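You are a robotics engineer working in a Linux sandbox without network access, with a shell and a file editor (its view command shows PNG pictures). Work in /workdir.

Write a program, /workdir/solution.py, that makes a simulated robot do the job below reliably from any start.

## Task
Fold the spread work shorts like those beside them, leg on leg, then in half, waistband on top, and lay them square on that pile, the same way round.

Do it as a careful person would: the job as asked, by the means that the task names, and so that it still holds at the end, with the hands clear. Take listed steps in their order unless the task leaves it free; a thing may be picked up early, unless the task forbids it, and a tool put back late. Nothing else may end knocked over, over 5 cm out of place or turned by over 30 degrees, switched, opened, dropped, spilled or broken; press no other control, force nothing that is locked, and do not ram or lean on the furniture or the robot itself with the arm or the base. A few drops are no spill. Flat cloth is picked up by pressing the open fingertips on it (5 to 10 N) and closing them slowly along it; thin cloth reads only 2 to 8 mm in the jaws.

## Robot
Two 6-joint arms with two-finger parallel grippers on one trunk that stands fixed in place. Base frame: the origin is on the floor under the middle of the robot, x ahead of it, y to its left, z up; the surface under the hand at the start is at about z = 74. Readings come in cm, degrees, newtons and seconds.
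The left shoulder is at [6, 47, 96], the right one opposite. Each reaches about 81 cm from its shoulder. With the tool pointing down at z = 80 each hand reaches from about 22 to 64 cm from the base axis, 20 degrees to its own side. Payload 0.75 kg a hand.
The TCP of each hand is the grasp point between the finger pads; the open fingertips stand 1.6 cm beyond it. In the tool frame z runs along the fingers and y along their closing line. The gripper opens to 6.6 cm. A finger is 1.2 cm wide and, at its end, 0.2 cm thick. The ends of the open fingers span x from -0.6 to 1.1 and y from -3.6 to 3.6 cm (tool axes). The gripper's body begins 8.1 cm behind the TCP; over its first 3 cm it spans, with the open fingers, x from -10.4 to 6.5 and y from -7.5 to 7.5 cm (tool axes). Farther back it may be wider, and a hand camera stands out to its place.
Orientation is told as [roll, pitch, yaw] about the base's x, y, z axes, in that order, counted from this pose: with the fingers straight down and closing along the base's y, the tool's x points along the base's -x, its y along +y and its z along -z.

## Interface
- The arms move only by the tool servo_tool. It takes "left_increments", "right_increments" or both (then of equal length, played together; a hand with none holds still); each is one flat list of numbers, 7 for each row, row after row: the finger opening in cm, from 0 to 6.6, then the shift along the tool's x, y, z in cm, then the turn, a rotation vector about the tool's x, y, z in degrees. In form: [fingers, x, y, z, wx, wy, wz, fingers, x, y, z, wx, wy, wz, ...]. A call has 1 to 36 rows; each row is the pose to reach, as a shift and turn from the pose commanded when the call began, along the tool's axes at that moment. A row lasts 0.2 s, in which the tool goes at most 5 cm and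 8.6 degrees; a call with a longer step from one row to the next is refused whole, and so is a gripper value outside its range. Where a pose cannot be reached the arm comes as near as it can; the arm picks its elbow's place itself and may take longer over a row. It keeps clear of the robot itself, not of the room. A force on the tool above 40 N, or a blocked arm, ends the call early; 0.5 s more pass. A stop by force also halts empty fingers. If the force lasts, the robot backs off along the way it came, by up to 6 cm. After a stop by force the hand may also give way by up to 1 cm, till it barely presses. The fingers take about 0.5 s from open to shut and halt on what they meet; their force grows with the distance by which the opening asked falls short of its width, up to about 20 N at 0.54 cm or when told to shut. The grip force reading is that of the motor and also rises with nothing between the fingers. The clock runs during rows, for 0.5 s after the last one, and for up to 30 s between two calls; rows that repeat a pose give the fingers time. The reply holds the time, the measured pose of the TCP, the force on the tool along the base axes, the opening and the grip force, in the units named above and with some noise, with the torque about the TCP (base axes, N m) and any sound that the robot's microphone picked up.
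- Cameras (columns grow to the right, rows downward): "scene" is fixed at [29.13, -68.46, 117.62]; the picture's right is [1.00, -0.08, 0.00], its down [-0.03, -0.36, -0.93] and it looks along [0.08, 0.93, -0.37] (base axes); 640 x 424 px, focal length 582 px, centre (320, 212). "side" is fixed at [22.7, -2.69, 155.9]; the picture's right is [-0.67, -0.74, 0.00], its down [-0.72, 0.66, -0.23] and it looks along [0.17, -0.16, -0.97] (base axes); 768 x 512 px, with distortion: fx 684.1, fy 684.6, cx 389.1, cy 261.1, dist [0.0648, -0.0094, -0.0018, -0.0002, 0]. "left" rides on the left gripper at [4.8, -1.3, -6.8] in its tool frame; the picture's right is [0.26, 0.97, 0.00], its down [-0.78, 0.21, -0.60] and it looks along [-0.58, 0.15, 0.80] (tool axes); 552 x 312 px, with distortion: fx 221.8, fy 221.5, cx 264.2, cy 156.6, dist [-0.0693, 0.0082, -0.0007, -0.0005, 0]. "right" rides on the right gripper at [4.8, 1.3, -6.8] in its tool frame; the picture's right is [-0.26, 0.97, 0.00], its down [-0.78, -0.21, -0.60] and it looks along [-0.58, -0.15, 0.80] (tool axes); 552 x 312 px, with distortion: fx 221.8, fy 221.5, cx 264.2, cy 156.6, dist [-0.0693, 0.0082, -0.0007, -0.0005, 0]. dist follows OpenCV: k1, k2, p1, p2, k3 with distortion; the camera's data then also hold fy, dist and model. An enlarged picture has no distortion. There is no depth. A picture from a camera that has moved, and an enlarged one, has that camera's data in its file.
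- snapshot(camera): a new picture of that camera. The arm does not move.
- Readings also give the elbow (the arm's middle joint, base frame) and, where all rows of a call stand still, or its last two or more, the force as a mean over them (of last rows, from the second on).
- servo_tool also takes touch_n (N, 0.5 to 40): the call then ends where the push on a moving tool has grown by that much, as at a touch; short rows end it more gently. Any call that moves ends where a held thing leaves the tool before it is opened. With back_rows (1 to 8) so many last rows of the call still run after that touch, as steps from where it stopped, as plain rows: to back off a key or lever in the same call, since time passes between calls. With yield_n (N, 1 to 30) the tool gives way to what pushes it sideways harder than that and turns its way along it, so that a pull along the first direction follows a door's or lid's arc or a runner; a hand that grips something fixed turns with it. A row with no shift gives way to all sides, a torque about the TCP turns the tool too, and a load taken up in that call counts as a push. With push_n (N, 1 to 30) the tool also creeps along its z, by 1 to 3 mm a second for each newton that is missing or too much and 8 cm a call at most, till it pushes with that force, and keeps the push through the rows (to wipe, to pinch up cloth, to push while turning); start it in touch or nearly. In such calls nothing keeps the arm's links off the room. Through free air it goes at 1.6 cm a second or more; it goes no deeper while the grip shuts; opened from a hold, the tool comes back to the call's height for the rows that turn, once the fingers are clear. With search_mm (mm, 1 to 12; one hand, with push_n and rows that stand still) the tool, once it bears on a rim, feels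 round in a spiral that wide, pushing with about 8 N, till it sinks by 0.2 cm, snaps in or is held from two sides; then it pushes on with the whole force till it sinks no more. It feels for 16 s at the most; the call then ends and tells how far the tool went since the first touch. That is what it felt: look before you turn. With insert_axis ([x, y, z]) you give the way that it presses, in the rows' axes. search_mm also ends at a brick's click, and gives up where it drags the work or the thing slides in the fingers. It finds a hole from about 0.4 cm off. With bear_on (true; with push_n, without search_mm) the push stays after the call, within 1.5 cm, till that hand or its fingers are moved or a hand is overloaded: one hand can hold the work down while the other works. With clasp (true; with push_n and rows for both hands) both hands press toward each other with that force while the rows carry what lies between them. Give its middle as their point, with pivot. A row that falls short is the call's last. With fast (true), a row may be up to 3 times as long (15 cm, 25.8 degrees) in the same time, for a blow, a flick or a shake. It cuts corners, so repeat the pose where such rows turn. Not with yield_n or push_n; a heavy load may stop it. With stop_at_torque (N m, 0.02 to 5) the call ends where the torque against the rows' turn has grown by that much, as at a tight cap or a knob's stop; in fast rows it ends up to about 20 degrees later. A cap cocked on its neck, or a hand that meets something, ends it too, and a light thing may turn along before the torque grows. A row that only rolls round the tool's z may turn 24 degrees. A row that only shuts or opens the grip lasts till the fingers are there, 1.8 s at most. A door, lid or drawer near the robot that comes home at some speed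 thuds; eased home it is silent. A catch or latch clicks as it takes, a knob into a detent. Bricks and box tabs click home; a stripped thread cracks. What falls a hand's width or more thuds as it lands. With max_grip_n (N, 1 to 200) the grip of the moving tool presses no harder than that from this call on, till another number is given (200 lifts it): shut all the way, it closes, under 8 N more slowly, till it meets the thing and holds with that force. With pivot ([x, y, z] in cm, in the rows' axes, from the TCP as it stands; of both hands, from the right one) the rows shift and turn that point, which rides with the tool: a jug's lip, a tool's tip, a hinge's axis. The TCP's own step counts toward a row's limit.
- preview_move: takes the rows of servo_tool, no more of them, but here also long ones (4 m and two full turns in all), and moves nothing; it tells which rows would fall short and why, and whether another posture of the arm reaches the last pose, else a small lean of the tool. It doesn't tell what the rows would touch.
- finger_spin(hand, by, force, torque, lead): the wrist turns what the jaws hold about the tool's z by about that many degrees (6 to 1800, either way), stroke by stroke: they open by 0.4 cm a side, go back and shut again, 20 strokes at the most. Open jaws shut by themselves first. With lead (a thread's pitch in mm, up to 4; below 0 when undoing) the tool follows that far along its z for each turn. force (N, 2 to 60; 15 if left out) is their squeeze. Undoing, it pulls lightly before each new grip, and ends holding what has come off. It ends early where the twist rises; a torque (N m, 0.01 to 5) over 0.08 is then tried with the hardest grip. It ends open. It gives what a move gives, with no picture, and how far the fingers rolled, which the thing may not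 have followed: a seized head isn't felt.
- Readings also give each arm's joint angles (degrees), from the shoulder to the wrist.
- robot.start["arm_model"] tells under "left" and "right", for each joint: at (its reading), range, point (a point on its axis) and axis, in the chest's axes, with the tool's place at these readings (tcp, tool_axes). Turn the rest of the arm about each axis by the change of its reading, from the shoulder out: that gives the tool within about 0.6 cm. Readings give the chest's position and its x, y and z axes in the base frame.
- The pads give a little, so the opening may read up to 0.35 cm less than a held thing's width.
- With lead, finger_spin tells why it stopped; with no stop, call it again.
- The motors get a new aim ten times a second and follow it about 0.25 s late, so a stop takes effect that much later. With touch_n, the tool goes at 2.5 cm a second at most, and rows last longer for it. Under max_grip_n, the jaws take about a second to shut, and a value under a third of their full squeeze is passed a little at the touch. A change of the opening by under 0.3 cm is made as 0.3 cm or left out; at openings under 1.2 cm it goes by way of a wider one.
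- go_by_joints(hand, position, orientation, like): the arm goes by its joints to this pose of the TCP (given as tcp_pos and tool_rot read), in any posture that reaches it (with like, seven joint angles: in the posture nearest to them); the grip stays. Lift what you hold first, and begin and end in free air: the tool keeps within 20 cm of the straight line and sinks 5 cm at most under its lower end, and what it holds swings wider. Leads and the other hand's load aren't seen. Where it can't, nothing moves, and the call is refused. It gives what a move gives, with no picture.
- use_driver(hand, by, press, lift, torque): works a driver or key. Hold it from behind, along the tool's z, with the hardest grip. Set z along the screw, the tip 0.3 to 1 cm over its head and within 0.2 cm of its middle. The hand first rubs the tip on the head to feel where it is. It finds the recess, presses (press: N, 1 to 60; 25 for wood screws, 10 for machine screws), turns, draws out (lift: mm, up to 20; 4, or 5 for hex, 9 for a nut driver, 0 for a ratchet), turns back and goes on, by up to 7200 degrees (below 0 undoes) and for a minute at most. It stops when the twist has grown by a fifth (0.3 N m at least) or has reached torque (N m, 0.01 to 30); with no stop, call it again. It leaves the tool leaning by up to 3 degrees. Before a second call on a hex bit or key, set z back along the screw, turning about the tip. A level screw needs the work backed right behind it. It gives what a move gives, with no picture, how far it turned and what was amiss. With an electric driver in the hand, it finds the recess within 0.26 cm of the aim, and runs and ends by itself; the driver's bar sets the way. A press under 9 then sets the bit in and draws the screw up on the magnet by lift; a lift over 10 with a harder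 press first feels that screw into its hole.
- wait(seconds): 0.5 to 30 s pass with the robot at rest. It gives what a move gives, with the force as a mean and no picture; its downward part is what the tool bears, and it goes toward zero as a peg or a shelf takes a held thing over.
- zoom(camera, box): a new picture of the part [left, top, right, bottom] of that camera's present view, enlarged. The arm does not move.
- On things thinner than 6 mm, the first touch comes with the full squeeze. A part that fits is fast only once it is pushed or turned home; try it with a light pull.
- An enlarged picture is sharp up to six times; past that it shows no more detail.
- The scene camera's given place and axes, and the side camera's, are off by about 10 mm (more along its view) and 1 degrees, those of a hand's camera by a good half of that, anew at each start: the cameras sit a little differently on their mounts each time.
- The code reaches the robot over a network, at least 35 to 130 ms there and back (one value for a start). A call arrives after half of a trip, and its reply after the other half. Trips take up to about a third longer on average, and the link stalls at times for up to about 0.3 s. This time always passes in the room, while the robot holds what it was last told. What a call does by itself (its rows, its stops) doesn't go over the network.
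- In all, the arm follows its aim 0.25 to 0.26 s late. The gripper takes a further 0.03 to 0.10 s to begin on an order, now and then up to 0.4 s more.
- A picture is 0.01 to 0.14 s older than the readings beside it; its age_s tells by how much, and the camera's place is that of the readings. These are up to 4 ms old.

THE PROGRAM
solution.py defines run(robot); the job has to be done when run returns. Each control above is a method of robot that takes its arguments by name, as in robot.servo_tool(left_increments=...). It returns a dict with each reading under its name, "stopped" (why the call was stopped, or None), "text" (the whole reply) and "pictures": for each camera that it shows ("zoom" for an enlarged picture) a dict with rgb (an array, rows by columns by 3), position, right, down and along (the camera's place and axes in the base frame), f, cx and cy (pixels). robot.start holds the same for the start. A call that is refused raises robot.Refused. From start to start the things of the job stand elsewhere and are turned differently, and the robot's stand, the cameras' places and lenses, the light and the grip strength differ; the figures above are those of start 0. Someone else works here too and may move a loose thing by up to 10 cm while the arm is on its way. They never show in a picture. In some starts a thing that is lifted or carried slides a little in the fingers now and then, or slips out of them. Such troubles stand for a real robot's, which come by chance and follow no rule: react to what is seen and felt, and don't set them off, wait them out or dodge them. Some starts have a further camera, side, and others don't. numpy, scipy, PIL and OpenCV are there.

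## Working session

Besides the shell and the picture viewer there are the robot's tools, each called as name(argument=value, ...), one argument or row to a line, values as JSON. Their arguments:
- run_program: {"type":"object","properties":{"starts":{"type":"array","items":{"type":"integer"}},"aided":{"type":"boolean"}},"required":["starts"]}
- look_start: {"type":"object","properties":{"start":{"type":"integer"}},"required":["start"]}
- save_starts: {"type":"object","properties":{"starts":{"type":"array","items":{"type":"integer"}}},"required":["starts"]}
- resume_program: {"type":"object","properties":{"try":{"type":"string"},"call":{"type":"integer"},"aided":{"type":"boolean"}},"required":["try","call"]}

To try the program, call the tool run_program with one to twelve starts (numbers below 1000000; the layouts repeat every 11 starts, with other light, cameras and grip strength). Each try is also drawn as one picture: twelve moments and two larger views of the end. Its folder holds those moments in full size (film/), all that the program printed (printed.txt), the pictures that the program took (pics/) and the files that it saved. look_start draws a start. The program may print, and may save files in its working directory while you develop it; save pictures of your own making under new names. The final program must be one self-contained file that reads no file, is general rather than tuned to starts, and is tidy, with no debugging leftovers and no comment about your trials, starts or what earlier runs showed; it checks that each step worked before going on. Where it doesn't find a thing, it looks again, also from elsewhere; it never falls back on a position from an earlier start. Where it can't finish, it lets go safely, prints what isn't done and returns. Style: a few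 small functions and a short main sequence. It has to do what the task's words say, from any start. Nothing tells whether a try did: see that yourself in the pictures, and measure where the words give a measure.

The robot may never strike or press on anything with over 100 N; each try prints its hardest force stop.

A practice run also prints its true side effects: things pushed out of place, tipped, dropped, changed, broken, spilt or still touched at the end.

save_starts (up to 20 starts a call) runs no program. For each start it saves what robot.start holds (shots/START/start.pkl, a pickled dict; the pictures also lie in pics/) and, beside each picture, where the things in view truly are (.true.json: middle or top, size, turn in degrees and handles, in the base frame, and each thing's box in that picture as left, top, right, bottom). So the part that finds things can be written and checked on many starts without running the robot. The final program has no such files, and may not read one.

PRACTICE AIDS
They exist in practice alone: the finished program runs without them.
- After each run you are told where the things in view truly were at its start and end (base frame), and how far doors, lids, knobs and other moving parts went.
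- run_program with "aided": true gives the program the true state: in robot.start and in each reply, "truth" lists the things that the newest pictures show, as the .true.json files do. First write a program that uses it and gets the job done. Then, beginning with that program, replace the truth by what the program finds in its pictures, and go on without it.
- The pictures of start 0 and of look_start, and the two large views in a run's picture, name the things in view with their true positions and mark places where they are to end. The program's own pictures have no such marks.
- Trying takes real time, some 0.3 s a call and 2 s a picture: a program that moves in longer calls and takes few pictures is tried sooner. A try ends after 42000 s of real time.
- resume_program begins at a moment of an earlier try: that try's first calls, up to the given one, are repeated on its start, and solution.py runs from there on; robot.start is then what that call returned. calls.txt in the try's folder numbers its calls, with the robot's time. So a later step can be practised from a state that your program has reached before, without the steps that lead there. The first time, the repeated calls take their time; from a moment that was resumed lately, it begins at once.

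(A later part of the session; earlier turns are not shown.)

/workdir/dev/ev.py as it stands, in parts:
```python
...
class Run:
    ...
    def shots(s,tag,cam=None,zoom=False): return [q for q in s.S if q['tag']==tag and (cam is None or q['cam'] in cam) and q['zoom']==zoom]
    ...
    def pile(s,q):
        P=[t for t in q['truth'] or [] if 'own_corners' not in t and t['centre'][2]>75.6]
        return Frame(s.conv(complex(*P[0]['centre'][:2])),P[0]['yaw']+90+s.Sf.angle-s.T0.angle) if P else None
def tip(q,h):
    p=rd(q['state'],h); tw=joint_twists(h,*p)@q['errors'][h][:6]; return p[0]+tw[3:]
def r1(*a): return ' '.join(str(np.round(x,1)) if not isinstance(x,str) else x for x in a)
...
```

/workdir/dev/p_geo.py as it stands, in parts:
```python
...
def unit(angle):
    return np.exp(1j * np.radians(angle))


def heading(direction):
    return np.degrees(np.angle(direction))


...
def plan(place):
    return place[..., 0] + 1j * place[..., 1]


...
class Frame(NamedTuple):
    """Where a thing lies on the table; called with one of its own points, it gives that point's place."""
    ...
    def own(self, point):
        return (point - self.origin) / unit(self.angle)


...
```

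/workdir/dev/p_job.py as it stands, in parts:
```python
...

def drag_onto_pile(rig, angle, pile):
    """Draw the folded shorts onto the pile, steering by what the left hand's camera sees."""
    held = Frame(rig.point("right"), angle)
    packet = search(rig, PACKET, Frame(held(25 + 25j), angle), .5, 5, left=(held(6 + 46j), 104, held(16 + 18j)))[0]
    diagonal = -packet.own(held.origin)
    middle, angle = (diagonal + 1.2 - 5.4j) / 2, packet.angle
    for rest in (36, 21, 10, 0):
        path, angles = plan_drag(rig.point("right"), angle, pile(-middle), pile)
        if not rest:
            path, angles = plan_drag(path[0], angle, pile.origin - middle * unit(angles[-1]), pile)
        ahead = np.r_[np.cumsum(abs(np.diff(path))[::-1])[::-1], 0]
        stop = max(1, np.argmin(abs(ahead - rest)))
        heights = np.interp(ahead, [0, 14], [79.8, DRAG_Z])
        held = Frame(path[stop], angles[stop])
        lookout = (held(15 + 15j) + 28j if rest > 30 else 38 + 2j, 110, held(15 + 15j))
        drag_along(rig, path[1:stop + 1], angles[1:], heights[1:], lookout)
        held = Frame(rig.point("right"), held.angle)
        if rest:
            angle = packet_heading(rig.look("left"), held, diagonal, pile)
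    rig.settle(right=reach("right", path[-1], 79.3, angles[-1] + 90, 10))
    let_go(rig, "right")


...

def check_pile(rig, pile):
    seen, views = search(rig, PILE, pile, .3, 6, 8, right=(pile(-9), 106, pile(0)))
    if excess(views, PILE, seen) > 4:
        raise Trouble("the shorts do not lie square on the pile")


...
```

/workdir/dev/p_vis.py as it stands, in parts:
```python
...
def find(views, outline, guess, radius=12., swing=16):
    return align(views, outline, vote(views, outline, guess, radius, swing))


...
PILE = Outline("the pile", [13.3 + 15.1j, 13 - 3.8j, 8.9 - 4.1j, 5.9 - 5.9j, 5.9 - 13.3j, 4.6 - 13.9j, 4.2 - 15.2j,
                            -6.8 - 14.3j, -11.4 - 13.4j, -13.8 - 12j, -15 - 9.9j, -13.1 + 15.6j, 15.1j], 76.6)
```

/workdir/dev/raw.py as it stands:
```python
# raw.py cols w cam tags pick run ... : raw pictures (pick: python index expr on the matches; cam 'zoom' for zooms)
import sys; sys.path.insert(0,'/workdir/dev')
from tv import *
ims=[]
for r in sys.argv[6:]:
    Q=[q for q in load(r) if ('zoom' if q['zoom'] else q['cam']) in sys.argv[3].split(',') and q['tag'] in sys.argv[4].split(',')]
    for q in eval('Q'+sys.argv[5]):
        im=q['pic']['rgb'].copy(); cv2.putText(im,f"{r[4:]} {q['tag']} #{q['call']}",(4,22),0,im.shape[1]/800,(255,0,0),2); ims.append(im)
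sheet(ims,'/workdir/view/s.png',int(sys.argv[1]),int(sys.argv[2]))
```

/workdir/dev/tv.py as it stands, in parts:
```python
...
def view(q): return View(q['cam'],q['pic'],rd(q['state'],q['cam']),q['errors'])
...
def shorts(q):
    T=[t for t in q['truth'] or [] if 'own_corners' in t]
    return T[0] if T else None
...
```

View /workdir/view/s.png

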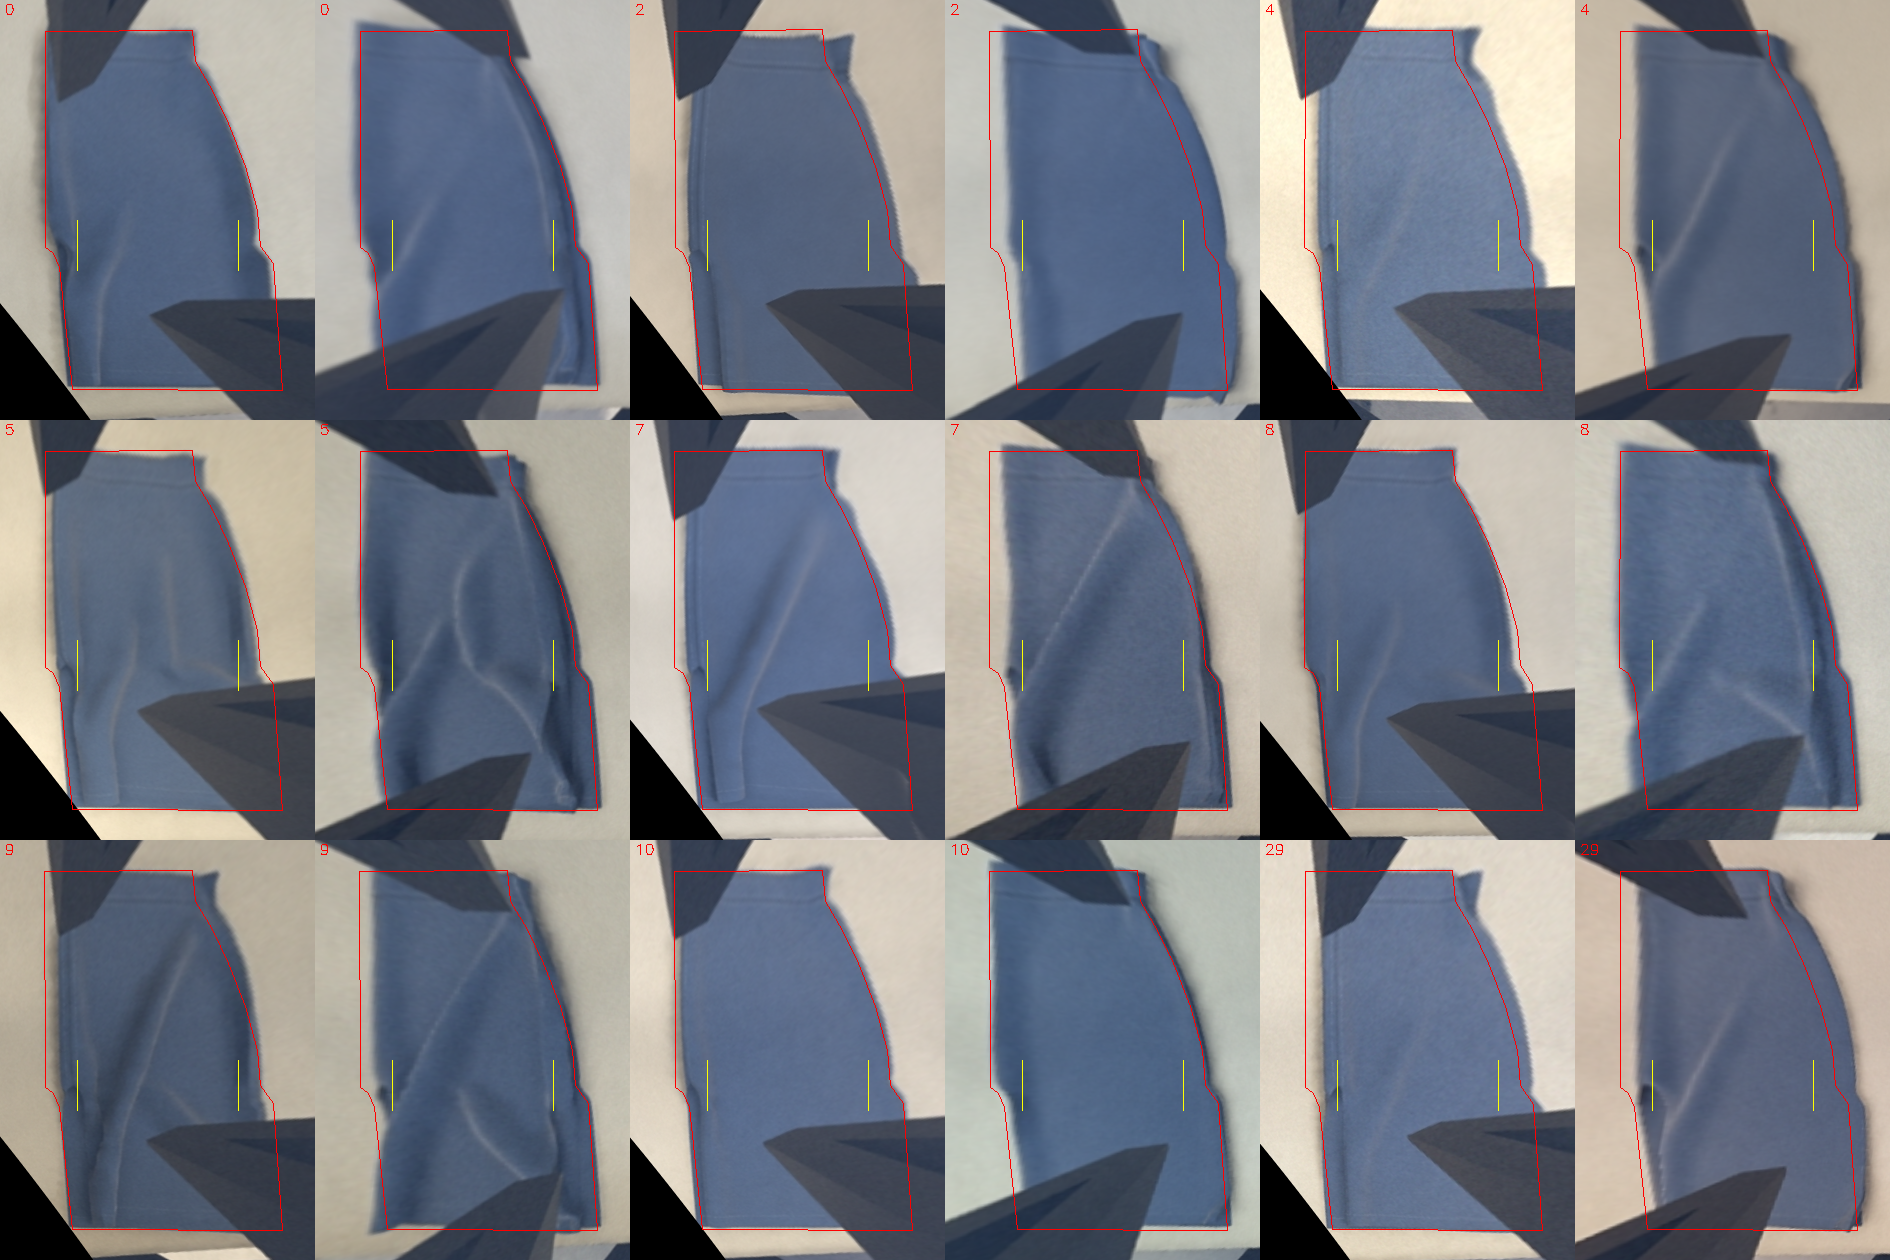

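```bash
cd /workdir; cat > dev/flip.py <<'E'
import sys; sys.path.insert(0,'/workdir/dev')
from ev import *
for s in sys.argv[2:]:
    r=Run(f'{sys.argv[1]}_start{s}')
    Q=r.shots('lay_waist_over')+r.shots('lay_hem_over')+r.shots('check_leg_on_leg')[:1]
    print('==',s,r.L.split('\n')[0][8:])
    for q in Q:
        C=r.C([q])
        if C is None: continue
        a=heading(C[2]-C[1])-14.09; F=Frame(C[1]+31.7j*unit(a),a); t=tip(q,'left'); g=q['state']['left_finger_gap']
        T=shorts(q); z=np.array(T['own_corners'])[:,2]
        print('  ',q['tag'][4:9],r1(F.origin,a,'H+',F.own(C[0]),z[0],'W+',F.own(C[3]),z[3],'N',F.own(C[4])),*( [r1('tip',F.own(plan(t)),t[2]),'gap',g] if g<2 else []))
E
python3 dev/flip.py 016 0 8 5 9 7 10 2 4 29
```

```text
== 0 
   waist (22.4+28.5j) -1.5 H+ (0.1+31j) 74.2 W+ (44.8+17.3j) 76.1 N (47.7+0.1j) tip (44.2+16.2j) 76.2 gap 0.36
   waist (22.4+28.6j) -1.6 H+ (26.9+25.5j) 74.5 W+ (47.2-15.6j) 76.1 N (47.8-0.1j) tip (45.9-16.3j) 76.3 gap 0.36
   hem_o (22.4+28.6j) -1.7 H+ (26.8+25.5j) 74.5 W+ (48-15.9j) 76.5 N (47.8+0j)
   hem_o (22.4+28.6j) -1.8 H+ (25.7+23.4j) 76.7 W+ (47.5-15.6j) 76.6 N (47.8+0.1j) tip (26.2+21.4j) 77.3 gap 0.23
   hem_o (22.4+28.6j) -1.7 H+ (1.7-27.4j) 76.5 W+ (46.4-18.5j) 76.3 N (47.7-0.2j) tip (2.5-28.4j) 76.7 gap 0.23
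   k_leg (22.4+28.6j) -1.7 H+ (1.4-27.2j) 76.5 W+ (46.4-18.5j) 76.3 N (47.7-0.2j)
== 8 
   waist (22.5+28j) -0.5 H+ (-0+30.9j) 74.2 W+ (45+17.1j) 76.3 N (47.6+0.2j) tip (44.2+16.4j) 76.5 gap 0.35
   waist (22.5+28j) -0.5 H+ (26.8+25.6j) 74.5 W+ (47.5-15.6j) 77.5 N (47.7-0.1j) tip (46.3-16.4j) 77.5 gap 0.31
   hem_o (22.5+28j) -0.5 H+ (26.8+25.6j) 74.5 W+ (48-16.7j) 77.0 N (47.7-0.1j)
   hem_o (22.5+28j) -0.5 H+ (25.9+22.5j) 76.5 W+ (47.8-16.4j) 77.1 N (47.7-0.1j) tip (26+21.6j) 77.3 gap 0.2
   hem_o (22.5+28j) -0.5 H+ (3.2-27.8j) 76.9 W+ (46.4-18.9j) 76.1 N (47.7-0.2j) tip (2.6-28.5j) 76.8 gap 0.2
   k_leg (22.5+28j) -0.5 H+ (2.1-27.4j) 75.8 W+ (46.4-18.9j) 76.1 N (47.7-0.2j)
== 5 {'HEM_AIM': (1.8+2.4j), 'DRAG_Z': 83.5}
   waist (23.1+27.7j) -0.3 H+ (0.1+30.9j) 74.2 W+ (45+17.3j) 76.1 N (47.6+0.1j) tip (43.7+16.3j) 76.1 gap 0.32
   waist (23.3+27.8j) -0.5 H+ (26.8+24.4j) 74.6 W+ (47.4-15.4j) 77.7 N (47.7-0.4j) tip (46-16.3j) 77.5 gap 0.32
   hem_o (23.3+27.8j) -0.5 H+ (26.8+24.4j) 74.6 W+ (48.3-17.1j) 77.0 N (47.7-0.3j)
   hem_o (23.3+27.8j) -0.5 H+ (25.9+21.7j) 76.7 W+ (47.8-16.9j) 77.0 N (47.7-0.2j) tip (25.9+19.9j) 77.1 gap 0.21
   hem_o (23.3+27.8j) -0.5 H+ (1.6-27.7j) 76.0 W+ (45.9-20.2j) 76.1 N (47.7-1j) tip (1.7-29.3j) 76.2 gap 0.21
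   k_leg (23.3+27.8j) -0.5 H+ (1.1-27.4j) 75.5 W+ (46-20.2j) 75.9 N (47.7-1j)
== 9 {'HEM_AIM': (1.8+2.4j), 'DRAG_Z': 81}
   waist (22.4+28.5j) -3.5 H+ (0.1+30.9j) 74.2 W+ (44.8+17.4j) 75.6 N (47.8+0.1j) tip (43.8+16.5j) 76.4 gap 0.41
   waist (22.6+28.6j) -3.9 H+ (26.1+22.9j) 74.4 W+ (46.4-15.4j) 75.7 N (47.8-2.5j) tip (45.3-16.4j) 76.3 gap 0.4
   hem_o (22.7+28.6j) -4.0 H+ (26+23j) 74.4 W+ (47.7-17.3j) 77.9 N (47.7-2.3j)
   hem_o (22.7+28.6j) -4.0 H+ (24.4+20.5j) 77.0 W+ (47.7-16.9j) 77.8 N (47.7-2.2j) tip (24.9+18.8j) 77.3 gap 0.2
   hem_o (22.7+28.6j) -4.0 H+ (1.4-27.3j) 76.4 W+ (46.2-21.8j) 76.2 N (47.7-2.9j) tip (2.1-29.3j) 76.6 gap 0.2
   k_leg (22.7+28.6j) -4.0 H+ (0.6-27.3j) 75.8 W+ (46.2-21.9j) 76.2 N (47.7-2.9j)
== 7 
   waist (22.8+27.4j) -0.3 H+ (-0.2+30.7j) 74.3 W+ (44.7+17.3j) 75.8 N (47.7+0.2j) tip (43.9+16.5j) 76.5 gap 0.39
   waist (22.8+27.4j) -0.4 H+ (27.8+25.1j) 74.3 W+ (46.9-15.7j) 76.8 N (47.7-2.2j) tip (45.9-16.6j) 77.5 gap 0.36
   hem_o (22.9+27.4j) -0.6 H+ (27.5+25.1j) 74.3 W+ (48.3-16.7j) 77.1 N (47.8-2.1j)
   hem_o (22.9+27.4j) -0.6 H+ (27.2+22.2j) 76.6 W+ (48.2-16.5j) 77.0 N (47.8-1.9j) tip (26.1+21.3j) 77.4 gap 0.24
   hem_o (22.9+27.4j) -0.6 H+ (3.4-27.5j) 76.1 W+ (46.4-20.8j) 76.0 N (47.8-2.2j) tip (2-28.5j) 76.6 gap 0.24
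   k_leg (22.9+27.4j) -0.6 H+ (1.7-29.1j) 75.8 W+ (46.4-20.8j) 76.0 N (47.8-2.2j)
== 10  
   waist (22.7+28.1j) -1.9 H+ (0.1+30.9j) 74.2 W+ (44.7+17.6j) 75.9 N (47.7+0.1j) tip (43.7+16.5j) 76.2 gap 0.36
   waist (22.7+28.2j) -2.1 H+ (26.2+24.9j) 74.6 W+ (47.5-15.8j) 77.2 N (47.8-0.1j) tip (46.1-16.5j) 77.5 gap 0.36
   hem_o (22.8+28.2j) -2.3 H+ (26.1+25j) 74.6 W+ (48.1-16.5j) 76.8 N (47.7+0j)
   hem_o (22.8+28.2j) -2.3 H+ (26+21.8j) 76.8 W+ (47.8-16.4j) 76.8 N (47.7+0j) tip (25.2+20.9j) 77.1 gap 0.32
   hem_o (22.8+28.2j) -2.3 H+ (3.4-27.8j) 76.4 W+ (46.8-19.7j) 76.2 N (47.7-0.9j) tip (2.4-28.7j) 76.7 gap 0.33
   k_leg (22.7+28.1j) -2.2 H+ (1.8-30.9j) 76.4 W+ (46.8-19.7j) 76.2 N (47.8-0.9j)
== 2 {'HEM_AIM': (1.8+2.4j)}
   waist (22.6+28.6j) -3.3 H+ (-0+30.6j) 74.2 W+ (44.6+17.6j) 75.6 N (47.7+0.1j) tip (43.6+16j) 76.2 gap 0.49
   waist (22.7+28.6j) -3.5 H+ (27.1+24.1j) 74.4 W+ (46.8-15.1j) 76.3 N (47.7-2.3j) tip (45.9-16.5j) 77.3 gap 0.49
   hem_o (22.7+28.6j) -3.5 H+ (27.1+24.1j) 74.4 W+ (48.9-16.1j) 77.0 N (47.7-2.3j)
   hem_o (22.6+28.6j) -3.5 H+ (26.7+21.2j) 76.3 W+ (48.7-16j) 77.0 N (47.8-2.1j) tip (26.5+19.5j) 77.0 gap 0.31
   hem_o (22.3+28.5j) -3.3 H+ (2.3-27.4j) 76.0 W+ (45.7-22.6j) 76.1 N (47.3-4j) tip (2.1-29.2j) 76.7 gap 0.31
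   k_leg (22.2+28.4j) -3.2 H+ (-0.5-31.8j) 77.0 W+ (45.7-22.6j) 76.1 N (47.4-3.9j)
== 4 {'NIP': 4.0, 'NIP_PUSH': 10, 'HEM_AIM': (2.6+3.7j)}
   waist (24.3+27.1j) 1.8 H+ (0.1+30.9j) 74.2 W+ (44.2+16.6j) 75.4 N (47.7+0.2j) tip (43.1+15.6j) 75.7 gap 0.45
   waist (24.3+27.1j) 1.7 H+ (27.7+24.8j) 74.4 W+ (46.9-15j) 77.5 N (47.7-2.5j) tip (45.4-16.3j) 77.5 gap 0.45
   hem_o (24.3+27.1j) 1.7 H+ (27.7+24.8j) 74.4 W+ (48.9-16.4j) 76.8 N (47.8-2.5j)
   hem_o (24.3+27.1j) 1.7 H+ (26.9+20.7j) 75.7 W+ (48.4-16.4j) 76.8 N (47.8-2.3j) tip (26.5+19.7j) 76.8 gap 0.34
   hem_o (24.3+27.1j) 1.7 H+ (3.2-27.3j) 75.7 W+ (45.7-21.2j) 76.6 N (47.7-2.8j) tip (2.4-28.1j) 76.8 gap 0.34
   k_leg (24.3+27j) 1.8 H+ (0.7-30.5j) 76.9 W+ (45.7-21.2j) 76.6 N (47.7-2.8j)
== 29  {'NIP': 4.0, 'NIP_PUSH': 10, 'HEM_AIM': (2.6+3.7j), 'DRAG_Z': 83.5}
   waist (23.5+27.8j) -0.9 H+ (-0.3+30.4j) 74.2 W+ (44.3+16.5j) 74.8 N (47.6+0.2j) tip (43.1+15.6j) 76.0 gap 0.47
   waist (23.5+27.8j) -1.1 H+ (25.6+24.7j) 74.3 W+ (47.1-14.8j) 76.4 N (47.8-3.7j) tip (45.8-15.7j) 77.5 gap 0.45
   hem_o (23.5+27.8j) -1.1 H+ (25.6+24.7j) 74.3 W+ (48.9-15.7j) 76.5 N (47.8-3.7j)
   hem_o (23.5+27.8j) -1.1 H+ (24.8+20.9j) 75.6 W+ (48.8-15.7j) 76.3 N (47.8-3.6j) tip (24.3+19.5j) 77.1 gap 0.43
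   hem_o (23.5+27.8j) -1.1 H+ (3.5-26.6j) 75.3 W+ (46.2-22.2j) 76.4 N (47.8-4.1j) tip (2.7-28j) 76.6 gap 0.43
   k_leg (23.5+27.8j) -1.1 H+ (0.6-31.6j) 76.9 W+ (46.2-22.2j) 76.4 N (47.8-4.1j)
```

```bash
cd /workdir; python3 dev/raw.py 3 640 right lay_hem_over "[-1:]" 016_start{0,8,5,9,7,10,2,4,29}
```

```text
(no output)
```

View /workdir/view/s.png

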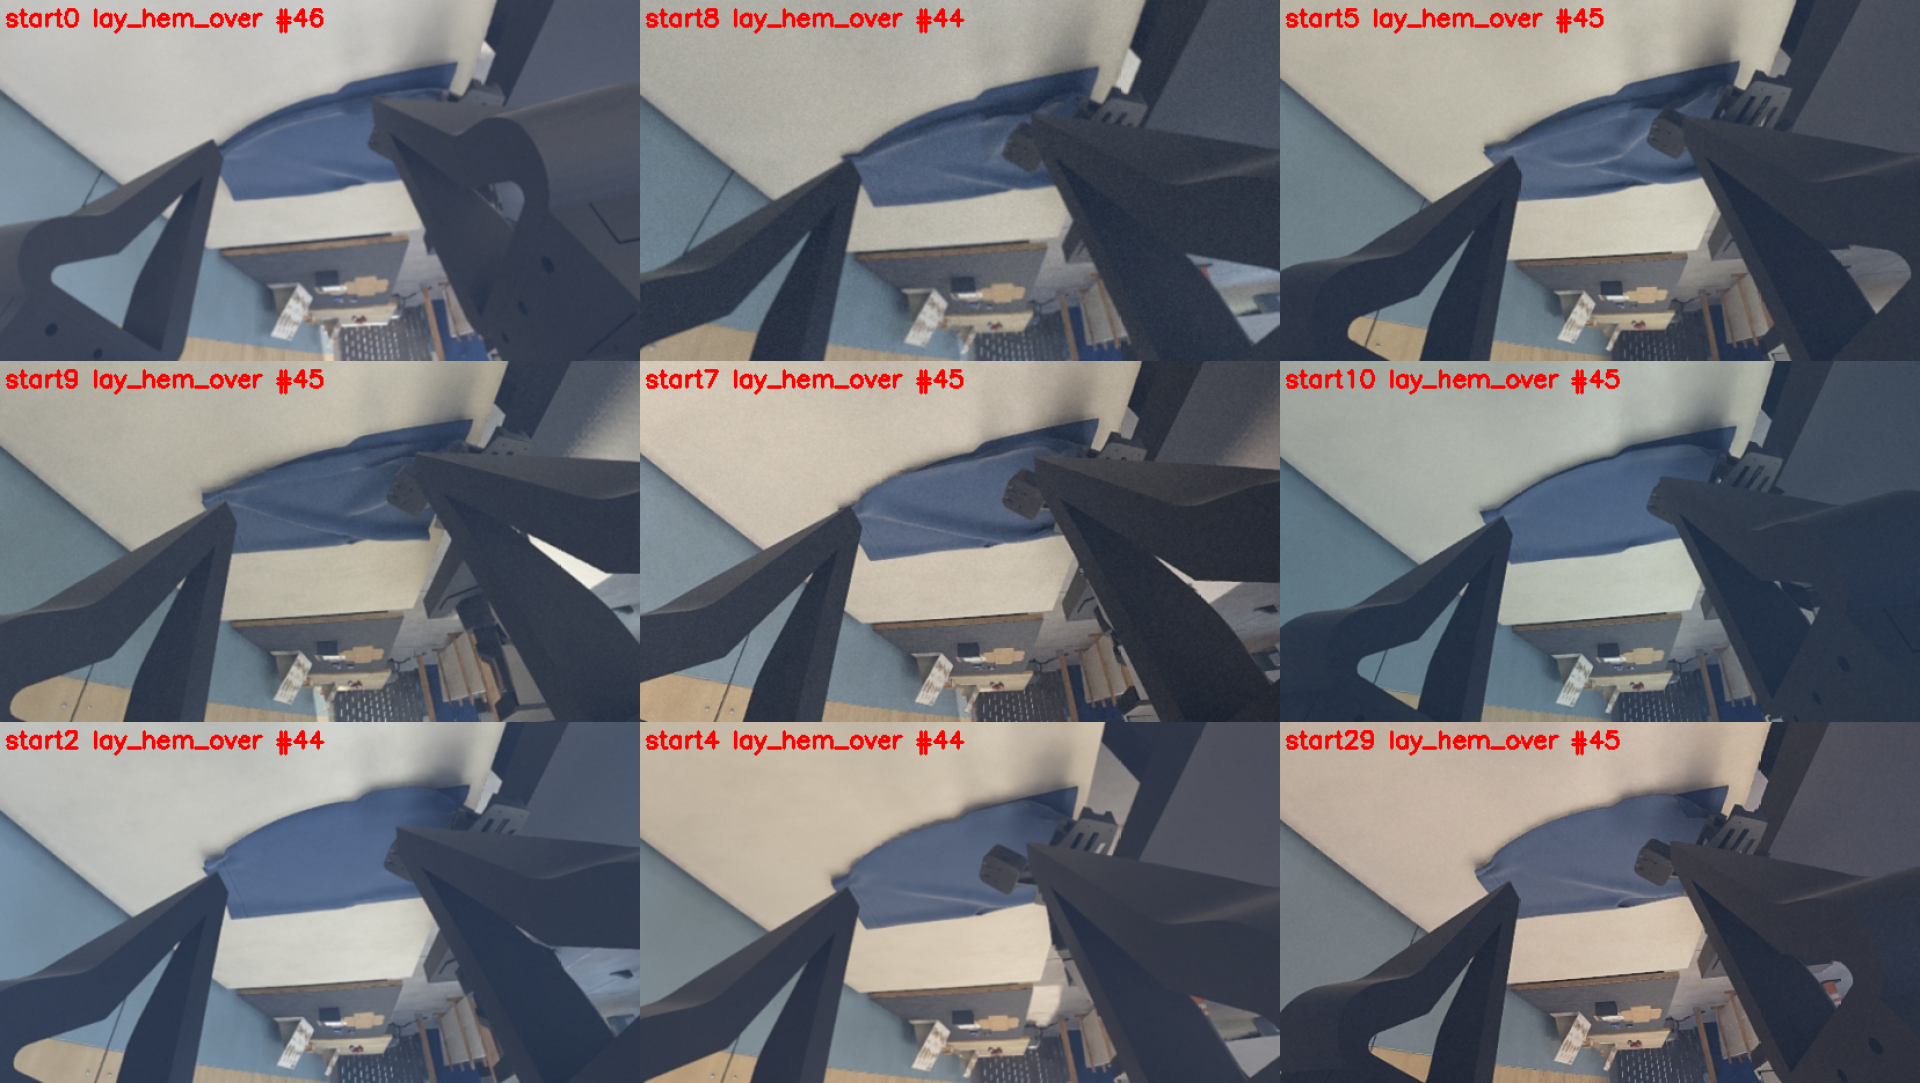

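```bash
cd /workdir; for s in 4 29; do echo == $s; grep -A40 "> find_pile" runs/016_start$s/log.txt | grep -E "^  #" | head -16 | tail -7 | sed -E 's/F=\[[^]]*\]//g' | cut -c1-200; done
for s in 0 1 2 3 4 5 6 7 8 9 10 29; do echo == $s; sed -n '/> survey/,/lay_waist_over/p' runs/016_start$s/log.txt | grep -E "survey|push|find the spread" | head -3| sed -E 's/F=\[[^]]*\]//g' | cut -c1-100 | tr '\n' ' '; echo; done
```

```text
== 4
  #64 t=89.3 (4.6) n=14 L [45.1 22.7 74.7] rot=[  3 -24 -92]  gap=0.85 n=14 R [44.8  2.3 74.4] rot=[  1 -17  91]  gap=0.72 push 
  #65 t=91.2 (1.9) n=4 L [45.  23.2 80.3] rot=[ 20 -10 -96]  gap=0.5 n=4 R [45.2  1.5 79.2] rot=[-5 -9 93]  gap=0.7  
  #66 t=93.3 (2.1) n=8 L [ 56.5  23.  104.5] rot=[ 24 -10 -92]  gap=0.5 n=8 R [ 57.    1.8 102.8] rot=[-36 -30 101]  gap=0.69  
  #67 t=95.2 (1.9) n=6 L [ 65.   16.6 103.2] rot=[ 34 -18 -90]  gap=0.5 n=6 R [ 67.5  -4.6 105.2] rot=[-58 -24 111]  gap=0.7  
  #68 t=99.4 (4.2) n=18 L [38.8 13.  77.7] rot=[ 18 -20 -88]  gap=0.5 n=18 R [41.7 -9.  77.3] rot=[-7 -8 97]  gap=0.69  
  #69 t=102.5 (3.1) n=6 L [38.6 14.2 85.3] rot=[ 17 -18 -86]  gap=6.59  
  #72 t=104.7 (2.2) n=8 L [ 42.   36.3 103.8] rot=[  6 -16 -78]  gap=6.59  
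== 29
  #65 t=94.9 (9.4) n=14 L [44.2 22.9 74.8] rot=[  1 -26 -89]  gap=0.86 n=14 R [43.1  2.2 74.6] rot=[  0 -10  89]  gap=0.72 push 
  #66 t=96.2 (1.3) n=4 L [43.9 23.2 80.2] rot=[ 19 -12 -94]  gap=0.7 n=4 R [43.4  0.9 79. ] rot=[-4 -3 90]  gap=0.68  
  #67 t=98.5 (2.3) n=8 L [ 55.8  22.3 104.6] rot=[ 22 -12 -92]  gap=0.68 n=8 R [ 55.4   0.9 103. ] rot=[-31 -27  96]  gap=0.68  
  #68 t=100.4 (1.9) n=6 L [ 65.2  16.8 103.1] rot=[ 31 -21 -87]  gap=0.7 n=6 R [ 67.6  -4.6 105.2] rot=[-58 -23 111]  gap=0.68  
  #69 t=104.5 (4.1) n=18 L [38.7 13.2 77.5] rot=[ 15 -21 -82]  gap=0.7 n=18 R [41.8 -9.3 77. ] rot=[-8 -5 98]  gap=0.68  
  #70 t=106.5 (2.0) n=6 L [38.2 13.8 85.2] rot=[ 14 -20 -82]  gap=6.61  
  #73 t=108.7 (2.2) n=8 L [ 41.5  37.2 104.3] rot=[  3 -19 -75]  gap=6.61  
== 0
> survey F((22.7-8j),0.8)   #21 t=23.5 (4.6) n=20 L [46.1 45.3 74.2] rot=[  2  -2 -60]  gap=6.6 push  > find the spread shorts (F((21.7+27.9j),-1.2) 0.6) 
== 1
> survey F((28.5+11.8j),-1.1)   #21 t=21.3 (3.2) n=13 L [45.9 45.2 74.1] rot=[ -2   1 -60]  gap=6.6 push  > find the spread shorts (F((22.9+25.4j),4.7) 0.6) 
== 2
> survey F((22.3+12j),-0.1)   #21 t=19.9 (3.2) n=12 L [46.6 44.9 74.1] rot=[  2  -1 -63]  gap=6.61 push  > find the spread shorts (F((21.5+27.8j),-3.4) 0.8) 
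== 3
> survey F((19.9+2.1j),-1.0)   #21 t=21.6 (3.8) n=16 L [46.3 44.9 74.4] rot=[ -2  -1 -60]  gap=6.6 push  > find the spread shorts (F((20.5+28.8j),-5.3) 0.6) 
== 4
> survey F((27.4+12j),0.6)   #21 t=20.2 (3.1) n=13 L [46.4 45.  74.3] rot=[  3   0 -64]  gap=6.59 push  > find the spread shorts (F((23.2+25.7j),3.0) 0.7) 
== 5
> survey F((22+6.9j),-0.4)   #21 t=21.0 (3.4) n=14 L [46.1 45.  74. ] rot=[  1  -1 -60]  gap=6.61 push  > find the spread shorts (F((22.2+26.8j),0.4) 0.9) 
== 6
> survey F((19.6+8.2j),-0.1)   #21 t=20.8 (3.4) n=14 L [46.4 44.8 74.1] rot=[  0  -4 -59]  gap=6.59 push  > find the spread shorts (F((20.7+28.5j),-5.0) 0.6) 
== 7
> survey F((23+7.1j),0.1)   #21 t=20.5 (3.4) n=14 L [46.3 44.8 74.4] rot=[  0  -2 -58]  gap=6.6 push  > find the spread shorts (F((22.1+26.8j),0.3) 0.6) 
== 8
> survey F((22.8-8.5j),-0.3)   #21 t=22.5 (4.6) n=20 L [46.  45.4 74.3] rot=[  1   2 -61]  gap=6.59 push  > find the spread shorts (F((22.1+27.4j),0.1) 0.7) 
== 9
> survey F((22.4+6.8j),-0.5)   #21 t=20.3 (3.4) n=14 L [46.3 45.1 74.3] rot=[  1   1 -64]  gap=6.61 push  > find the spread shorts (F((21.6+27.9j),-3.0) 0.8) 
== 10
> survey F((22.8+7.1j),0.2)   #21 t=20.7 (3.3) n=14 L [46.4 44.9 74.2] rot=[  1  -1 -61]  gap=6.6 push  > find the spread shorts (F((21.8+27.3j),-1.4) 0.7) 
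== 29
> survey F((23.2+7.1j),0.5)   #21 t=20.0 (3.4) n=14 L [46.4 44.8 74.3] rot=[  1  -1 -60]  gap=6.61 push  > find the spread shorts (F((22.3+26.8j),-0.4) 0.7) 
```

```bash
cd /workdir; cat > dev/dragev.py <<'E'
import sys; sys.path.insert(0,'/workdir/dev')
from ev import *
for s in sys.argv[2:]:
    r=Run(f'{sys.argv[1]}_start{s}')
    Q=r.shots('drag_onto_pile',['left']); P=r.pile(r.shots('find_pile')[0])
    if not Q: continue
    H=[float(x) for x in re.findall(r'> packet_heading (\S+)',r.L)]
    pk=re.findall(r'> find the folded shorts \(F\(\S+,(\S+)\)',r.L)[-1]
    pl=re.findall(r'> plan_drag .*?\) \[(.*)\]\)',r.L)
    print('==',s,r1('pile',P.origin,P.angle),'packet',pk,'plans',[x.replace('..',' ').split()[-1] for x in pl])
    C0=r.C(Q[:1]); b0=plan(tip(Q[0],'right'))
    for q,h in zip(Q,[float(pk)]+H):
        C=r.C([q]); b=plan(tip(q,'right'))
        if C is None: continue
        seen,share=find([view(q)],PILE,P,12,16)
        print('  ',r1('B',b,'est',h,'true',float(pk)+heading((C-b)/(C0-b0)),'len',abs(C-b)-abs(C0-b0),'pile seen',P.own(seen.origin),seen.angle-P.angle),round(share,2))
    C=r.C(r.shots('check_pile')); b=complex(*map(float,re.findall(r'R \[ *(\S+) +(\S+) +\S+\] rot=\S.*gap=0',r.L)[-1]))
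    print('  ',r1('B',P.own(b),'end',float(pk)+heading((C-b)/(C0-b0))-P.angle,'len',abs(C-b)-abs(C0-b0),'diag',(C0[4]-b0)/unit(float(pk))))
E
python3 dev/dragev.py 016 0 2 4 5 7 9 10 29
```

```text
== 0 pile (54.9-59.4j) -3.9 packet 7.9 plans []
   B (42.3-10j) est 7.9 true [7.9 7.9 7.9 7.9 7.9] len [0. 0. 0. 0. 0.] pile seen (3.6+3.5j) -17.0 0.2
   B (60.2-43.1j) est 54.6 true [42.2 46.1 47.7 47.8 49.9] len [ 0.7  0.8 -0.7 -0.8 -1.4] pile seen 0j 0.0 0.0
   B (57.5-57.8j) est 28.3 true [28.6 32.3 27.3 27.5 28. ] len [ 3.4  1.4  0.1  0.3 -0.4] pile seen (0.3+1.4j) -16.6 0.31
   B (49.4-63.7j) est 4.9 true [ 6.2 10.1  8.   6.4  6.6] len [4.5 2.1 0.2 0.8 0. ] pile seen (4.9+9.2j) 18.5 0.44
   B (-14.6-9.8j) end [-3.2 -0.1 -3.2 -4.1 -4.6] len [4.5 2.3 1.5 1.1 1.3] diag (24.7+25.8j)
== 2 pile (49.2-42.5j) -14.8 packet 7.2 plans []
   B (41.4-9.7j) est 7.2 true [7.2 7.2 7.2 7.2 7.2] len [0. 0. 0. 0. 0.] pile seen (3+2.9j) -6.9 0.2
   B (57.3-29.6j) est 54.5 true [39.3 39.9 46.7 45.6 49.3] len [-0.6 -0.6 -1.9 -1.8 -2.4] pile seen (-0+2j) 2.1 0.38
   B (53.1-42.3j) est 21.8 true [36.4 25.7 22.2 21.3 22.9] len [ 1.3 -0.3 -0.7 -0.3 -0.8] pile seen (1.4+1.4j) -12.1 0.27
   B (44.1-46.2j) est -3.3 true [-2.3 -0.1  0.9 -1.5 -0.8] len [ 6.   0.7 -0.5  0.1 -0.2] pile seen (5.4+6.8j) 23.7 0.33
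   B (-13.6-9j) end [-3.6 -1.7 -3.  -3.9 -4.2] len [6.5 0.9 0.8 0.4 0.3] diag (23.4+23.3j)
== 4 pile (52.7-43j) 1.8 packet 7.6 plans []
   B (42.4-10.3j) est 7.6 true [7.6 7.6 7.6 7.6 7.6] len [0. 0. 0. 0. 0.] pile seen (-0.1+4.2j) -0.7 0.25
   B (57.1-27.1j) est 53.4 true [52.  41.6 45.5 44.5 47.5] len [ 1.1  0.8 -0.1 -1.  -1.8] pile seen (0.2+1.7j) 0.7 0.42
   B (57.9-38.7j) est 34.7 true [49.5 40.8 35.7 34.  35.3] len [ 3.   1.2  1.8  0.4 -0.5] pile seen (1.6+0.9j) -12.4 0.25
   B (48.7-47.5j) est 2.5 true [20.4 11.4  9.6  5.   6. ] len [ 5.3  2.1  2.1  0.9 -0.2] pile seen (5.4+5.8j) 14.7 0.33
   B (-12.7-8.5j) end [  7.2  -2.9  -6.6  -9.6 -10.2] len [5.3 2.1 3.6 1.  0.4] diag (21.6+24.5j)
== 5 pile (53.3-49j) -15.2 packet 6.0 plans []
   B (41.3-9.9j) est 6.0 true [6. 6. 6. 6. 6.] len [0. 0. 0. 0. 0.] pile seen 0j 0.0 0.0
   B (62.7-36.8j) est 47.4 true [41.2 45.4 51.2 50.5 53.9] len [-0.  -0.6 -1.9 -1.8 -2.5] pile seen (-0.4+13.1j) 11.1 0.22
   B (57.2-46.8j) est 25.9 true [29.9 27.6 26.5 26.5 27.3] len [ 3.8 -0.4 -0.5 -0.6 -1.2] pile seen (3.6+9.5j) 12.4 0.18
   B (47.4-54.3j) est 2.9 true [8.7 5.6 6.6 4.4 5.9] len [ 3.9  0.8  0.5 -0.1 -0.7] pile seen (3+8.3j) 27.5 0.33
   B (-14-10.4j) end [6.9 3.6 3.8 2.2 2.3] len [4.2 1.  1.1 0.1 0.2] diag (25.1+25.7j)
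== 7 pile (50.6-45.6j) -18.7 packet 5.9 plans []
   B (41.5-9.4j) est 5.9 true [5.9 5.9 5.9 5.9 5.9] len [0. 0. 0. 0. 0.] pile seen (0.2+3.7j) -0.0 0.18
   B (60.4-33.5j) est 56.8 true [40.9 45.1 47.9 47.7 49.9] len [ 0.5  0.1 -1.7 -1.7 -2. ] pile seen (-0.3+2.9j) 1.4 0.53
   B (53.9-46.1j) est 16.1 true [31.7 23.5 17.  17.2 18.3] len [ 1.9  0.  -1.  -0.8 -1.2] pile seen (2.8+1.5j) -12.4 0.25
   B (44.4-48.4j) est -10.8 true [ 5.1 -3.1 -6.  -7.6 -7. ] len [ 4.2  1.3 -1.1 -0.5 -0.8] pile seen (4.9+8.1j) 17.3 0.42
   B (-13.9-9.5j) end [10.1  0.9 -3.4 -3.8 -4.2] len [ 4.   1.2  0.2 -0.3 -0. ] diag (25.1+25.5j)
== 9 pile (43.2-47.7j) -7.3 packet 11.4 plans []
   B (41.5-9.5j) est 11.4 true [11.4 11.4 11.4 11.4 11.4] len [0. 0. 0. 0. 0.] pile seen 3.8j 3.0 0.2
   B (51.4-33j) est 45.5 true [42.9 44.7 44.2 43.5 45.3] len [ 0.6  0.9 -0.8 -0.8 -1.1] pile seen (0.6+4j) 1.7 0.4
   B (46.5-44.3j) est 27.6 true [61.2 35.7 27.5 27.5 28.5] len [ 5.1  1.  -0.9 -0.5 -1.1] pile seen (0.3+1.9j) -16.3 0.24
   B (37.3-51.8j) est 7.1 true [40.2 13.5  9.6  5.8  8.1] len [ 5.4  2.2 -0.5  0.  -0.6] pile seen 0j 0.0 0.0
   B (-14.2-9.2j) end [34.2  7.9  2.3 -0.1  1.1] len [ 5.6  2.4  0.7 -0.  -0.2] diag (26.1+23.4j)
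== 10 pile (41.5-44j) -8.6 packet 8.5 plans []
   B (42.1-9.9j) est 8.5 true [8.5 8.5 8.5 8.5 8.5] len [0. 0. 0. 0. 0.] pile seen (-2.1+7.2j) -15.3 0.05
   B (49.5-27.6j) est 34.9 true [31.6 33.4 35.5 35.4 36.9] len [ 0.3  0.1 -0.6 -0.7 -1.2] pile seen (0.6+3.1j) 1.6 0.45
   B (44.3-41.7j) est 18.8 true [27.9 22.1 19.2 19.4 20.6] len [ 0.1 -0.3 -0.4 -0.1 -0.9] pile seen (0.2+1.3j) -17.7 0.24
   B (34.9-47.7j) est -3.2 true [ 3.2  0.8  0.5 -1.4 -0.4] len [ 3.1  0.9 -0.3  0.3 -0.3] pile seen (5.8+7.3j) 15.9 0.4
   B (-6-4.7j) end [-34.3 -31.1 -10.6 -12.5   0.3] len [-1.1 -3.8 -7.5 -8.  -8.4] diag (25.1+25.8j)
== 29 pile (51.2-45.4j) -18.3 packet 4.6 plans []
   B (41.8-9.5j) est 4.6 true [4.6 4.6 4.6 4.6 4.6] len [0. 0. 0. 0. 0.] pile seen (1.5+3j) -7.2 0.22
   B (61.6-33j) est 62.4 true [32.1 44.9 53.8 50.5 54.6] len [-0.5  0.3 -0.7 -2.  -2.7] pile seen (-0.3+2.5j) 1.5 0.38
   B (56.1-46.7j) est 19.8 true [26.5 26.7 23.8 19.3 21.7] len [ 2.   1.4  1.5 -0.3 -0.9] pile seen (-0+2.4j) 3.5 0.13
   B (46.9-48.8j) est -5.8 true [ 3.2  2.   1.  -3.9 -3.3] len [ 4.1  2.2  2.4  0.6 -0.4] pile seen (4.1+6.7j) 23.6 0.4
   B (-12.6-9.2j) end [ 9.2  5.9  1.6 -1.9 -3.8] len [4.5 2.6 3.3 0.7 0.6] diag (21.5+22.7j)
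```

```bash
cd /workdir; cat > /tmp/a.py <<'E'
import sys; sys.path.insert(0,'/workdir/dev')
from ev import *
for s in (0,2,4,5,7,9,10,29):
    r=Run(f'016_start{s}')
    q=r.shots('check_pile')[0]
    if s==0:
        for t in q['truth']: print(t)
    T=shorts(q); print(s,{k:v for k,v in T.items() if k in('size','yaw','centre','top_z','lies_open')},[(t['centre'],t['yaw']) for t in q['truth'] if 'own_corners' not in t])
E
python3 /tmp/a.py; ls runs/016_start0; cat runs/016_start0/printed.txt | head
```

```text
{'name': 'blue work shorts', 'centre': [50.5, -57.9, 78.1], 'corners': [[56.6, -74.5, 77.5], [67.9, -46.5, 78.5], [39.4, -44.5, 80.0], [37.2, -70.7, 79.2]], 'top_z': 80.6, 'own_corners': [[53.4, -71.6, 77.7], [56.6, -74.5, 77.5], [66.3, -65.8, 77.5], [64.4, -64.4, 79.3]], 'lies_open': 0.32, 'neck': [67.9, -46.5, 78.5]}
{'name': 'folded blue shorts', 'centre': [53.7, -60.1, 76.4], 'size': [31.7, 27.8, 1.6], 'yaw': -95.0, 'tilt': 0, 'foot_top_z': [75.6, 77.2]}
{'name': 'folded blue shorts', 'centre': [51.7, -59.5, 74.8], 'size': [31.7, 27.8, 1.6], 'yaw': -97.0, 'tilt': 0, 'foot_top_z': [73.7, 75.8]}
0 {'centre': [50.5, -57.9, 78.1], 'top_z': 80.6, 'lies_open': 0.32} [([53.7, -60.1, 76.4], -95.0), ([51.7, -59.5, 74.8], -97.0)]
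2 {'centre': [45.8, -40.2, 78.1], 'top_z': 80.0, 'lies_open': 0.32} [([49.2, -42.6, 76.4], -105.0), ([48.1, -41.2, 74.8], -107.0)]
4 {'centre': [47.7, -41.8, 78.0], 'top_z': 80.1, 'lies_open': 0.33} [([52.0, -43.3, 76.4], -89.0), ([50.0, -43.6, 74.8], -92.0)]
5 {'centre': [50.4, -45.0, 78.1], 'top_z': 81.2, 'lies_open': 0.32} [([54.0, -48.7, 76.4], -105.0), ([53.0, -47.3, 74.8], -108.0)]
7 {'centre': [47.1, -42.9, 78.1], 'top_z': 81.1, 'lies_open': 0.32} [([49.8, -45.9, 76.4], -109.0), ([49.0, -44.2, 74.8], -112.0)]
9 {'centre': [40.0, -44.7, 78.2], 'top_z': 80.9, 'lies_open': 0.31} [([43.6, -47.4, 76.4], -97.0), ([41.8, -46.6, 74.8], -100.0)]
10 {'centre': [37.9, -41.3, 78.0], 'top_z': 80.3, 'lies_open': 0.32} [([40.9, -44.2, 76.4], -99.0), ([39.3, -43.2, 74.8], -101.0)]
29 {'centre': [45.4, -42.8, 77.8], 'top_z': 79.9, 'lies_open': 0.33} [([49.8, -45.9, 76.4], -109.0), ([49.0, -44.2, 74.8], -112.0)]
calls.txt
film
film.png
log.txt
pics
printed.txt
shots.pkl
solution.py
```

```bash
cd /workdir; for s in 0 1 2 3 4 5 6 7 8 9 10 29; do echo == $s; grep -E "stopped|short by" runs/016_start$s/log.txt | cut -c1-420; done; grep -B3 -A3 -m1 "stops so far" runs/016_start2/log.txt | cut -c1-300; cat dev/mock3.py dev/build.py
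```

```text
== 0
== 1
== 2
  #45 t=57.1 (2.1) n=10 L [21.4 -4.9 75.2] rot=[  0  10 -17] F=[  5 -18  -5] gap=6.61  ["left hand out of reach, approached as far as the arm can: row 6 (row 6: the arm would meet the robot's body; short by 0.6 cm and 0.0 degrees)", 'stops so far: 1', "stopped in row 6 (left hand): the arm was blocked (arm near the robot's body); the commanded pose is now the measured one"]
== 3
== 4
== 5
== 6
== 7
  #59 t=77.4 (4.2) n=14 L [42.8 22.5 75. ] rot=[  0 -26 -88] F=[0 0 3] gap=1.2 n=14 R [42.   2.  74.3] rot=[ 0 -9 90] F=[2 4 1] gap=1.05 push ['stopped in row 11 (left hand): the held thing left the tool; the commanded pose is now the measured one']
== 8
== 9
  #46 t=58.8 (2.0) n=10 L [21.5 -4.5 75. ] rot=[  3   9 -17] F=[  6 -17  -5] gap=6.57  ["left hand out of reach, approached as far as the arm can: row 6 (row 6: the arm would meet the robot's body; short by 0.4 cm and 0.0 degrees)", 'stops so far: 1', "stopped in row 6 (left hand): the arm was blocked (arm near the robot's body); the commanded pose is now the measured one"]
== 10
  #75 t=103.5 (2.2) n=7 L [ 38.2   1.7 109. ] rot=[  6 -21 -96] F=[ 12 -15   8] gap=6.6 n=7 R [ 26.4 -50.8  80. ] rot=[-10   2  83] F=[ 7  3 -1] gap=0.67  ["right hand out of reach, approached as far as the arm can: row 7 (row 7: the arm would meet the robot's body; short by 0.6 cm and 1.0 degrees)"]
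  #76 t=104.3 (0.8) n=1 R [ 26.3 -50.8  80. ] rot=[-10   1  82] F=[ 7  2 -2] gap=0.67  ["right hand out of reach, approached as far as the arm can: row 1 (row 1: the arm would meet the robot's body; short by 0.9 cm and 1.0 degrees)"]
  #77 t=105.1 (0.8) n=1 R [ 26.3 -50.8  80. ] rot=[-10   1  82] F=[ 6  2 -2] gap=0.67  ["right hand out of reach, approached as far as the arm can: row 1 (row 1: the arm would meet the robot's body; short by 0.8 cm and 2.0 degrees)"]
== 29
  #43 t=55.0 (0.8) n=1 L [22.7 -0.8 76.7] rot=[  0   9 -17] F=[-2  8  1] gap=0.31  
> carry_over True
 #44 lay_hem_over right [23.1 +1.j  20.5 -3.2j 69.  +6.j  66.7 +3.2j 69.3+21.7j] [76.  74.2 74.4 76.1 76.6] 78.2
  #45 t=57.1 (2.1) n=10 L [21.4 -4.9 75.2] rot=[  0  10 -17] F=[  5 -18  -5] gap=6.61  ["left hand out of reach, approached as far as the arm can: row 6 (row 6: the arm would meet the robot's body; short by 0.6 cm and 0.0 degrees)", 'stops so far: 1', "stopped in row 6 (left hand): the arm was block
> lay_hem_over F((22.7+28.6j),-3.8)
  #48 t=60.4 (3.3) n=13 L [ 37.2  34.3 101.6] rot=[  2  -8 -72] F=[-1  0 -6] gap=6.61  ['stops so far: 1']
 #49 check_leg_on_leg left [20.  -3.4j 20.5 -3.3j 69.  +6.j  66.7 +3.2j 69.3+21.8j] [77.  74.2 74.4 76.1 76.5] 77.0
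# offline dry run of the motions with vision stubbed
import sys; sys.argv,ids=sys.argv[:1],sys.argv[1:]
exec(open('/workdir/dev/mock2.py').read())
for i in ids:
    r=Robot(int(i)); g=r.g={}; exec(compile(open('/workdir/solution.py').read(),'solution.py','exec'),g); F=g['Frame']
    C=np.array(r.truth[0]['own_corners']); x,y,a=PILES[int(i)%11]
    g['calibrate']=lambda *a:(F(complex(*(C[0]+C[1])[:2]/2),0.),1.); g['align']=lambda v,o,f,*a:(f,1.); g['excess']=lambda *a:0
    g['find']=lambda v,o,f,*k:(F(complex(x,y),a) if o is g['PILE'] else f,1.); g['packet_heading']=lambda v,h,*k:h.angle+2
    class S: tag=''
    r.spy=S; g['run'](r); print(i,'t',round(r.st['t']),'calls',r.n,r.bad)
import sys, pickle, glob, os
ids={}
for d in glob.glob('/workdir/shots/*'):
    s=pickle.load(open(d+'/start.pkl','rb')); ids[int(os.path.basename(d))]=[round(float(v),1) for v in s['pictures']['side']['position']]
src=''.join(open('/workdir/dev/'+f).read()+'\n' for f in sys.argv[1:])
src+=f'''
IDS={ids}
def start_id(robot):
    p=robot.snapshot(camera='side')['pictures']['side']['position']
    return min(IDS,key=lambda k: np.linalg.norm(np.array(IDS[k])-p))
'''
open('/workdir/solution.py','w').write(src); compile(src,'s','exec')
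```

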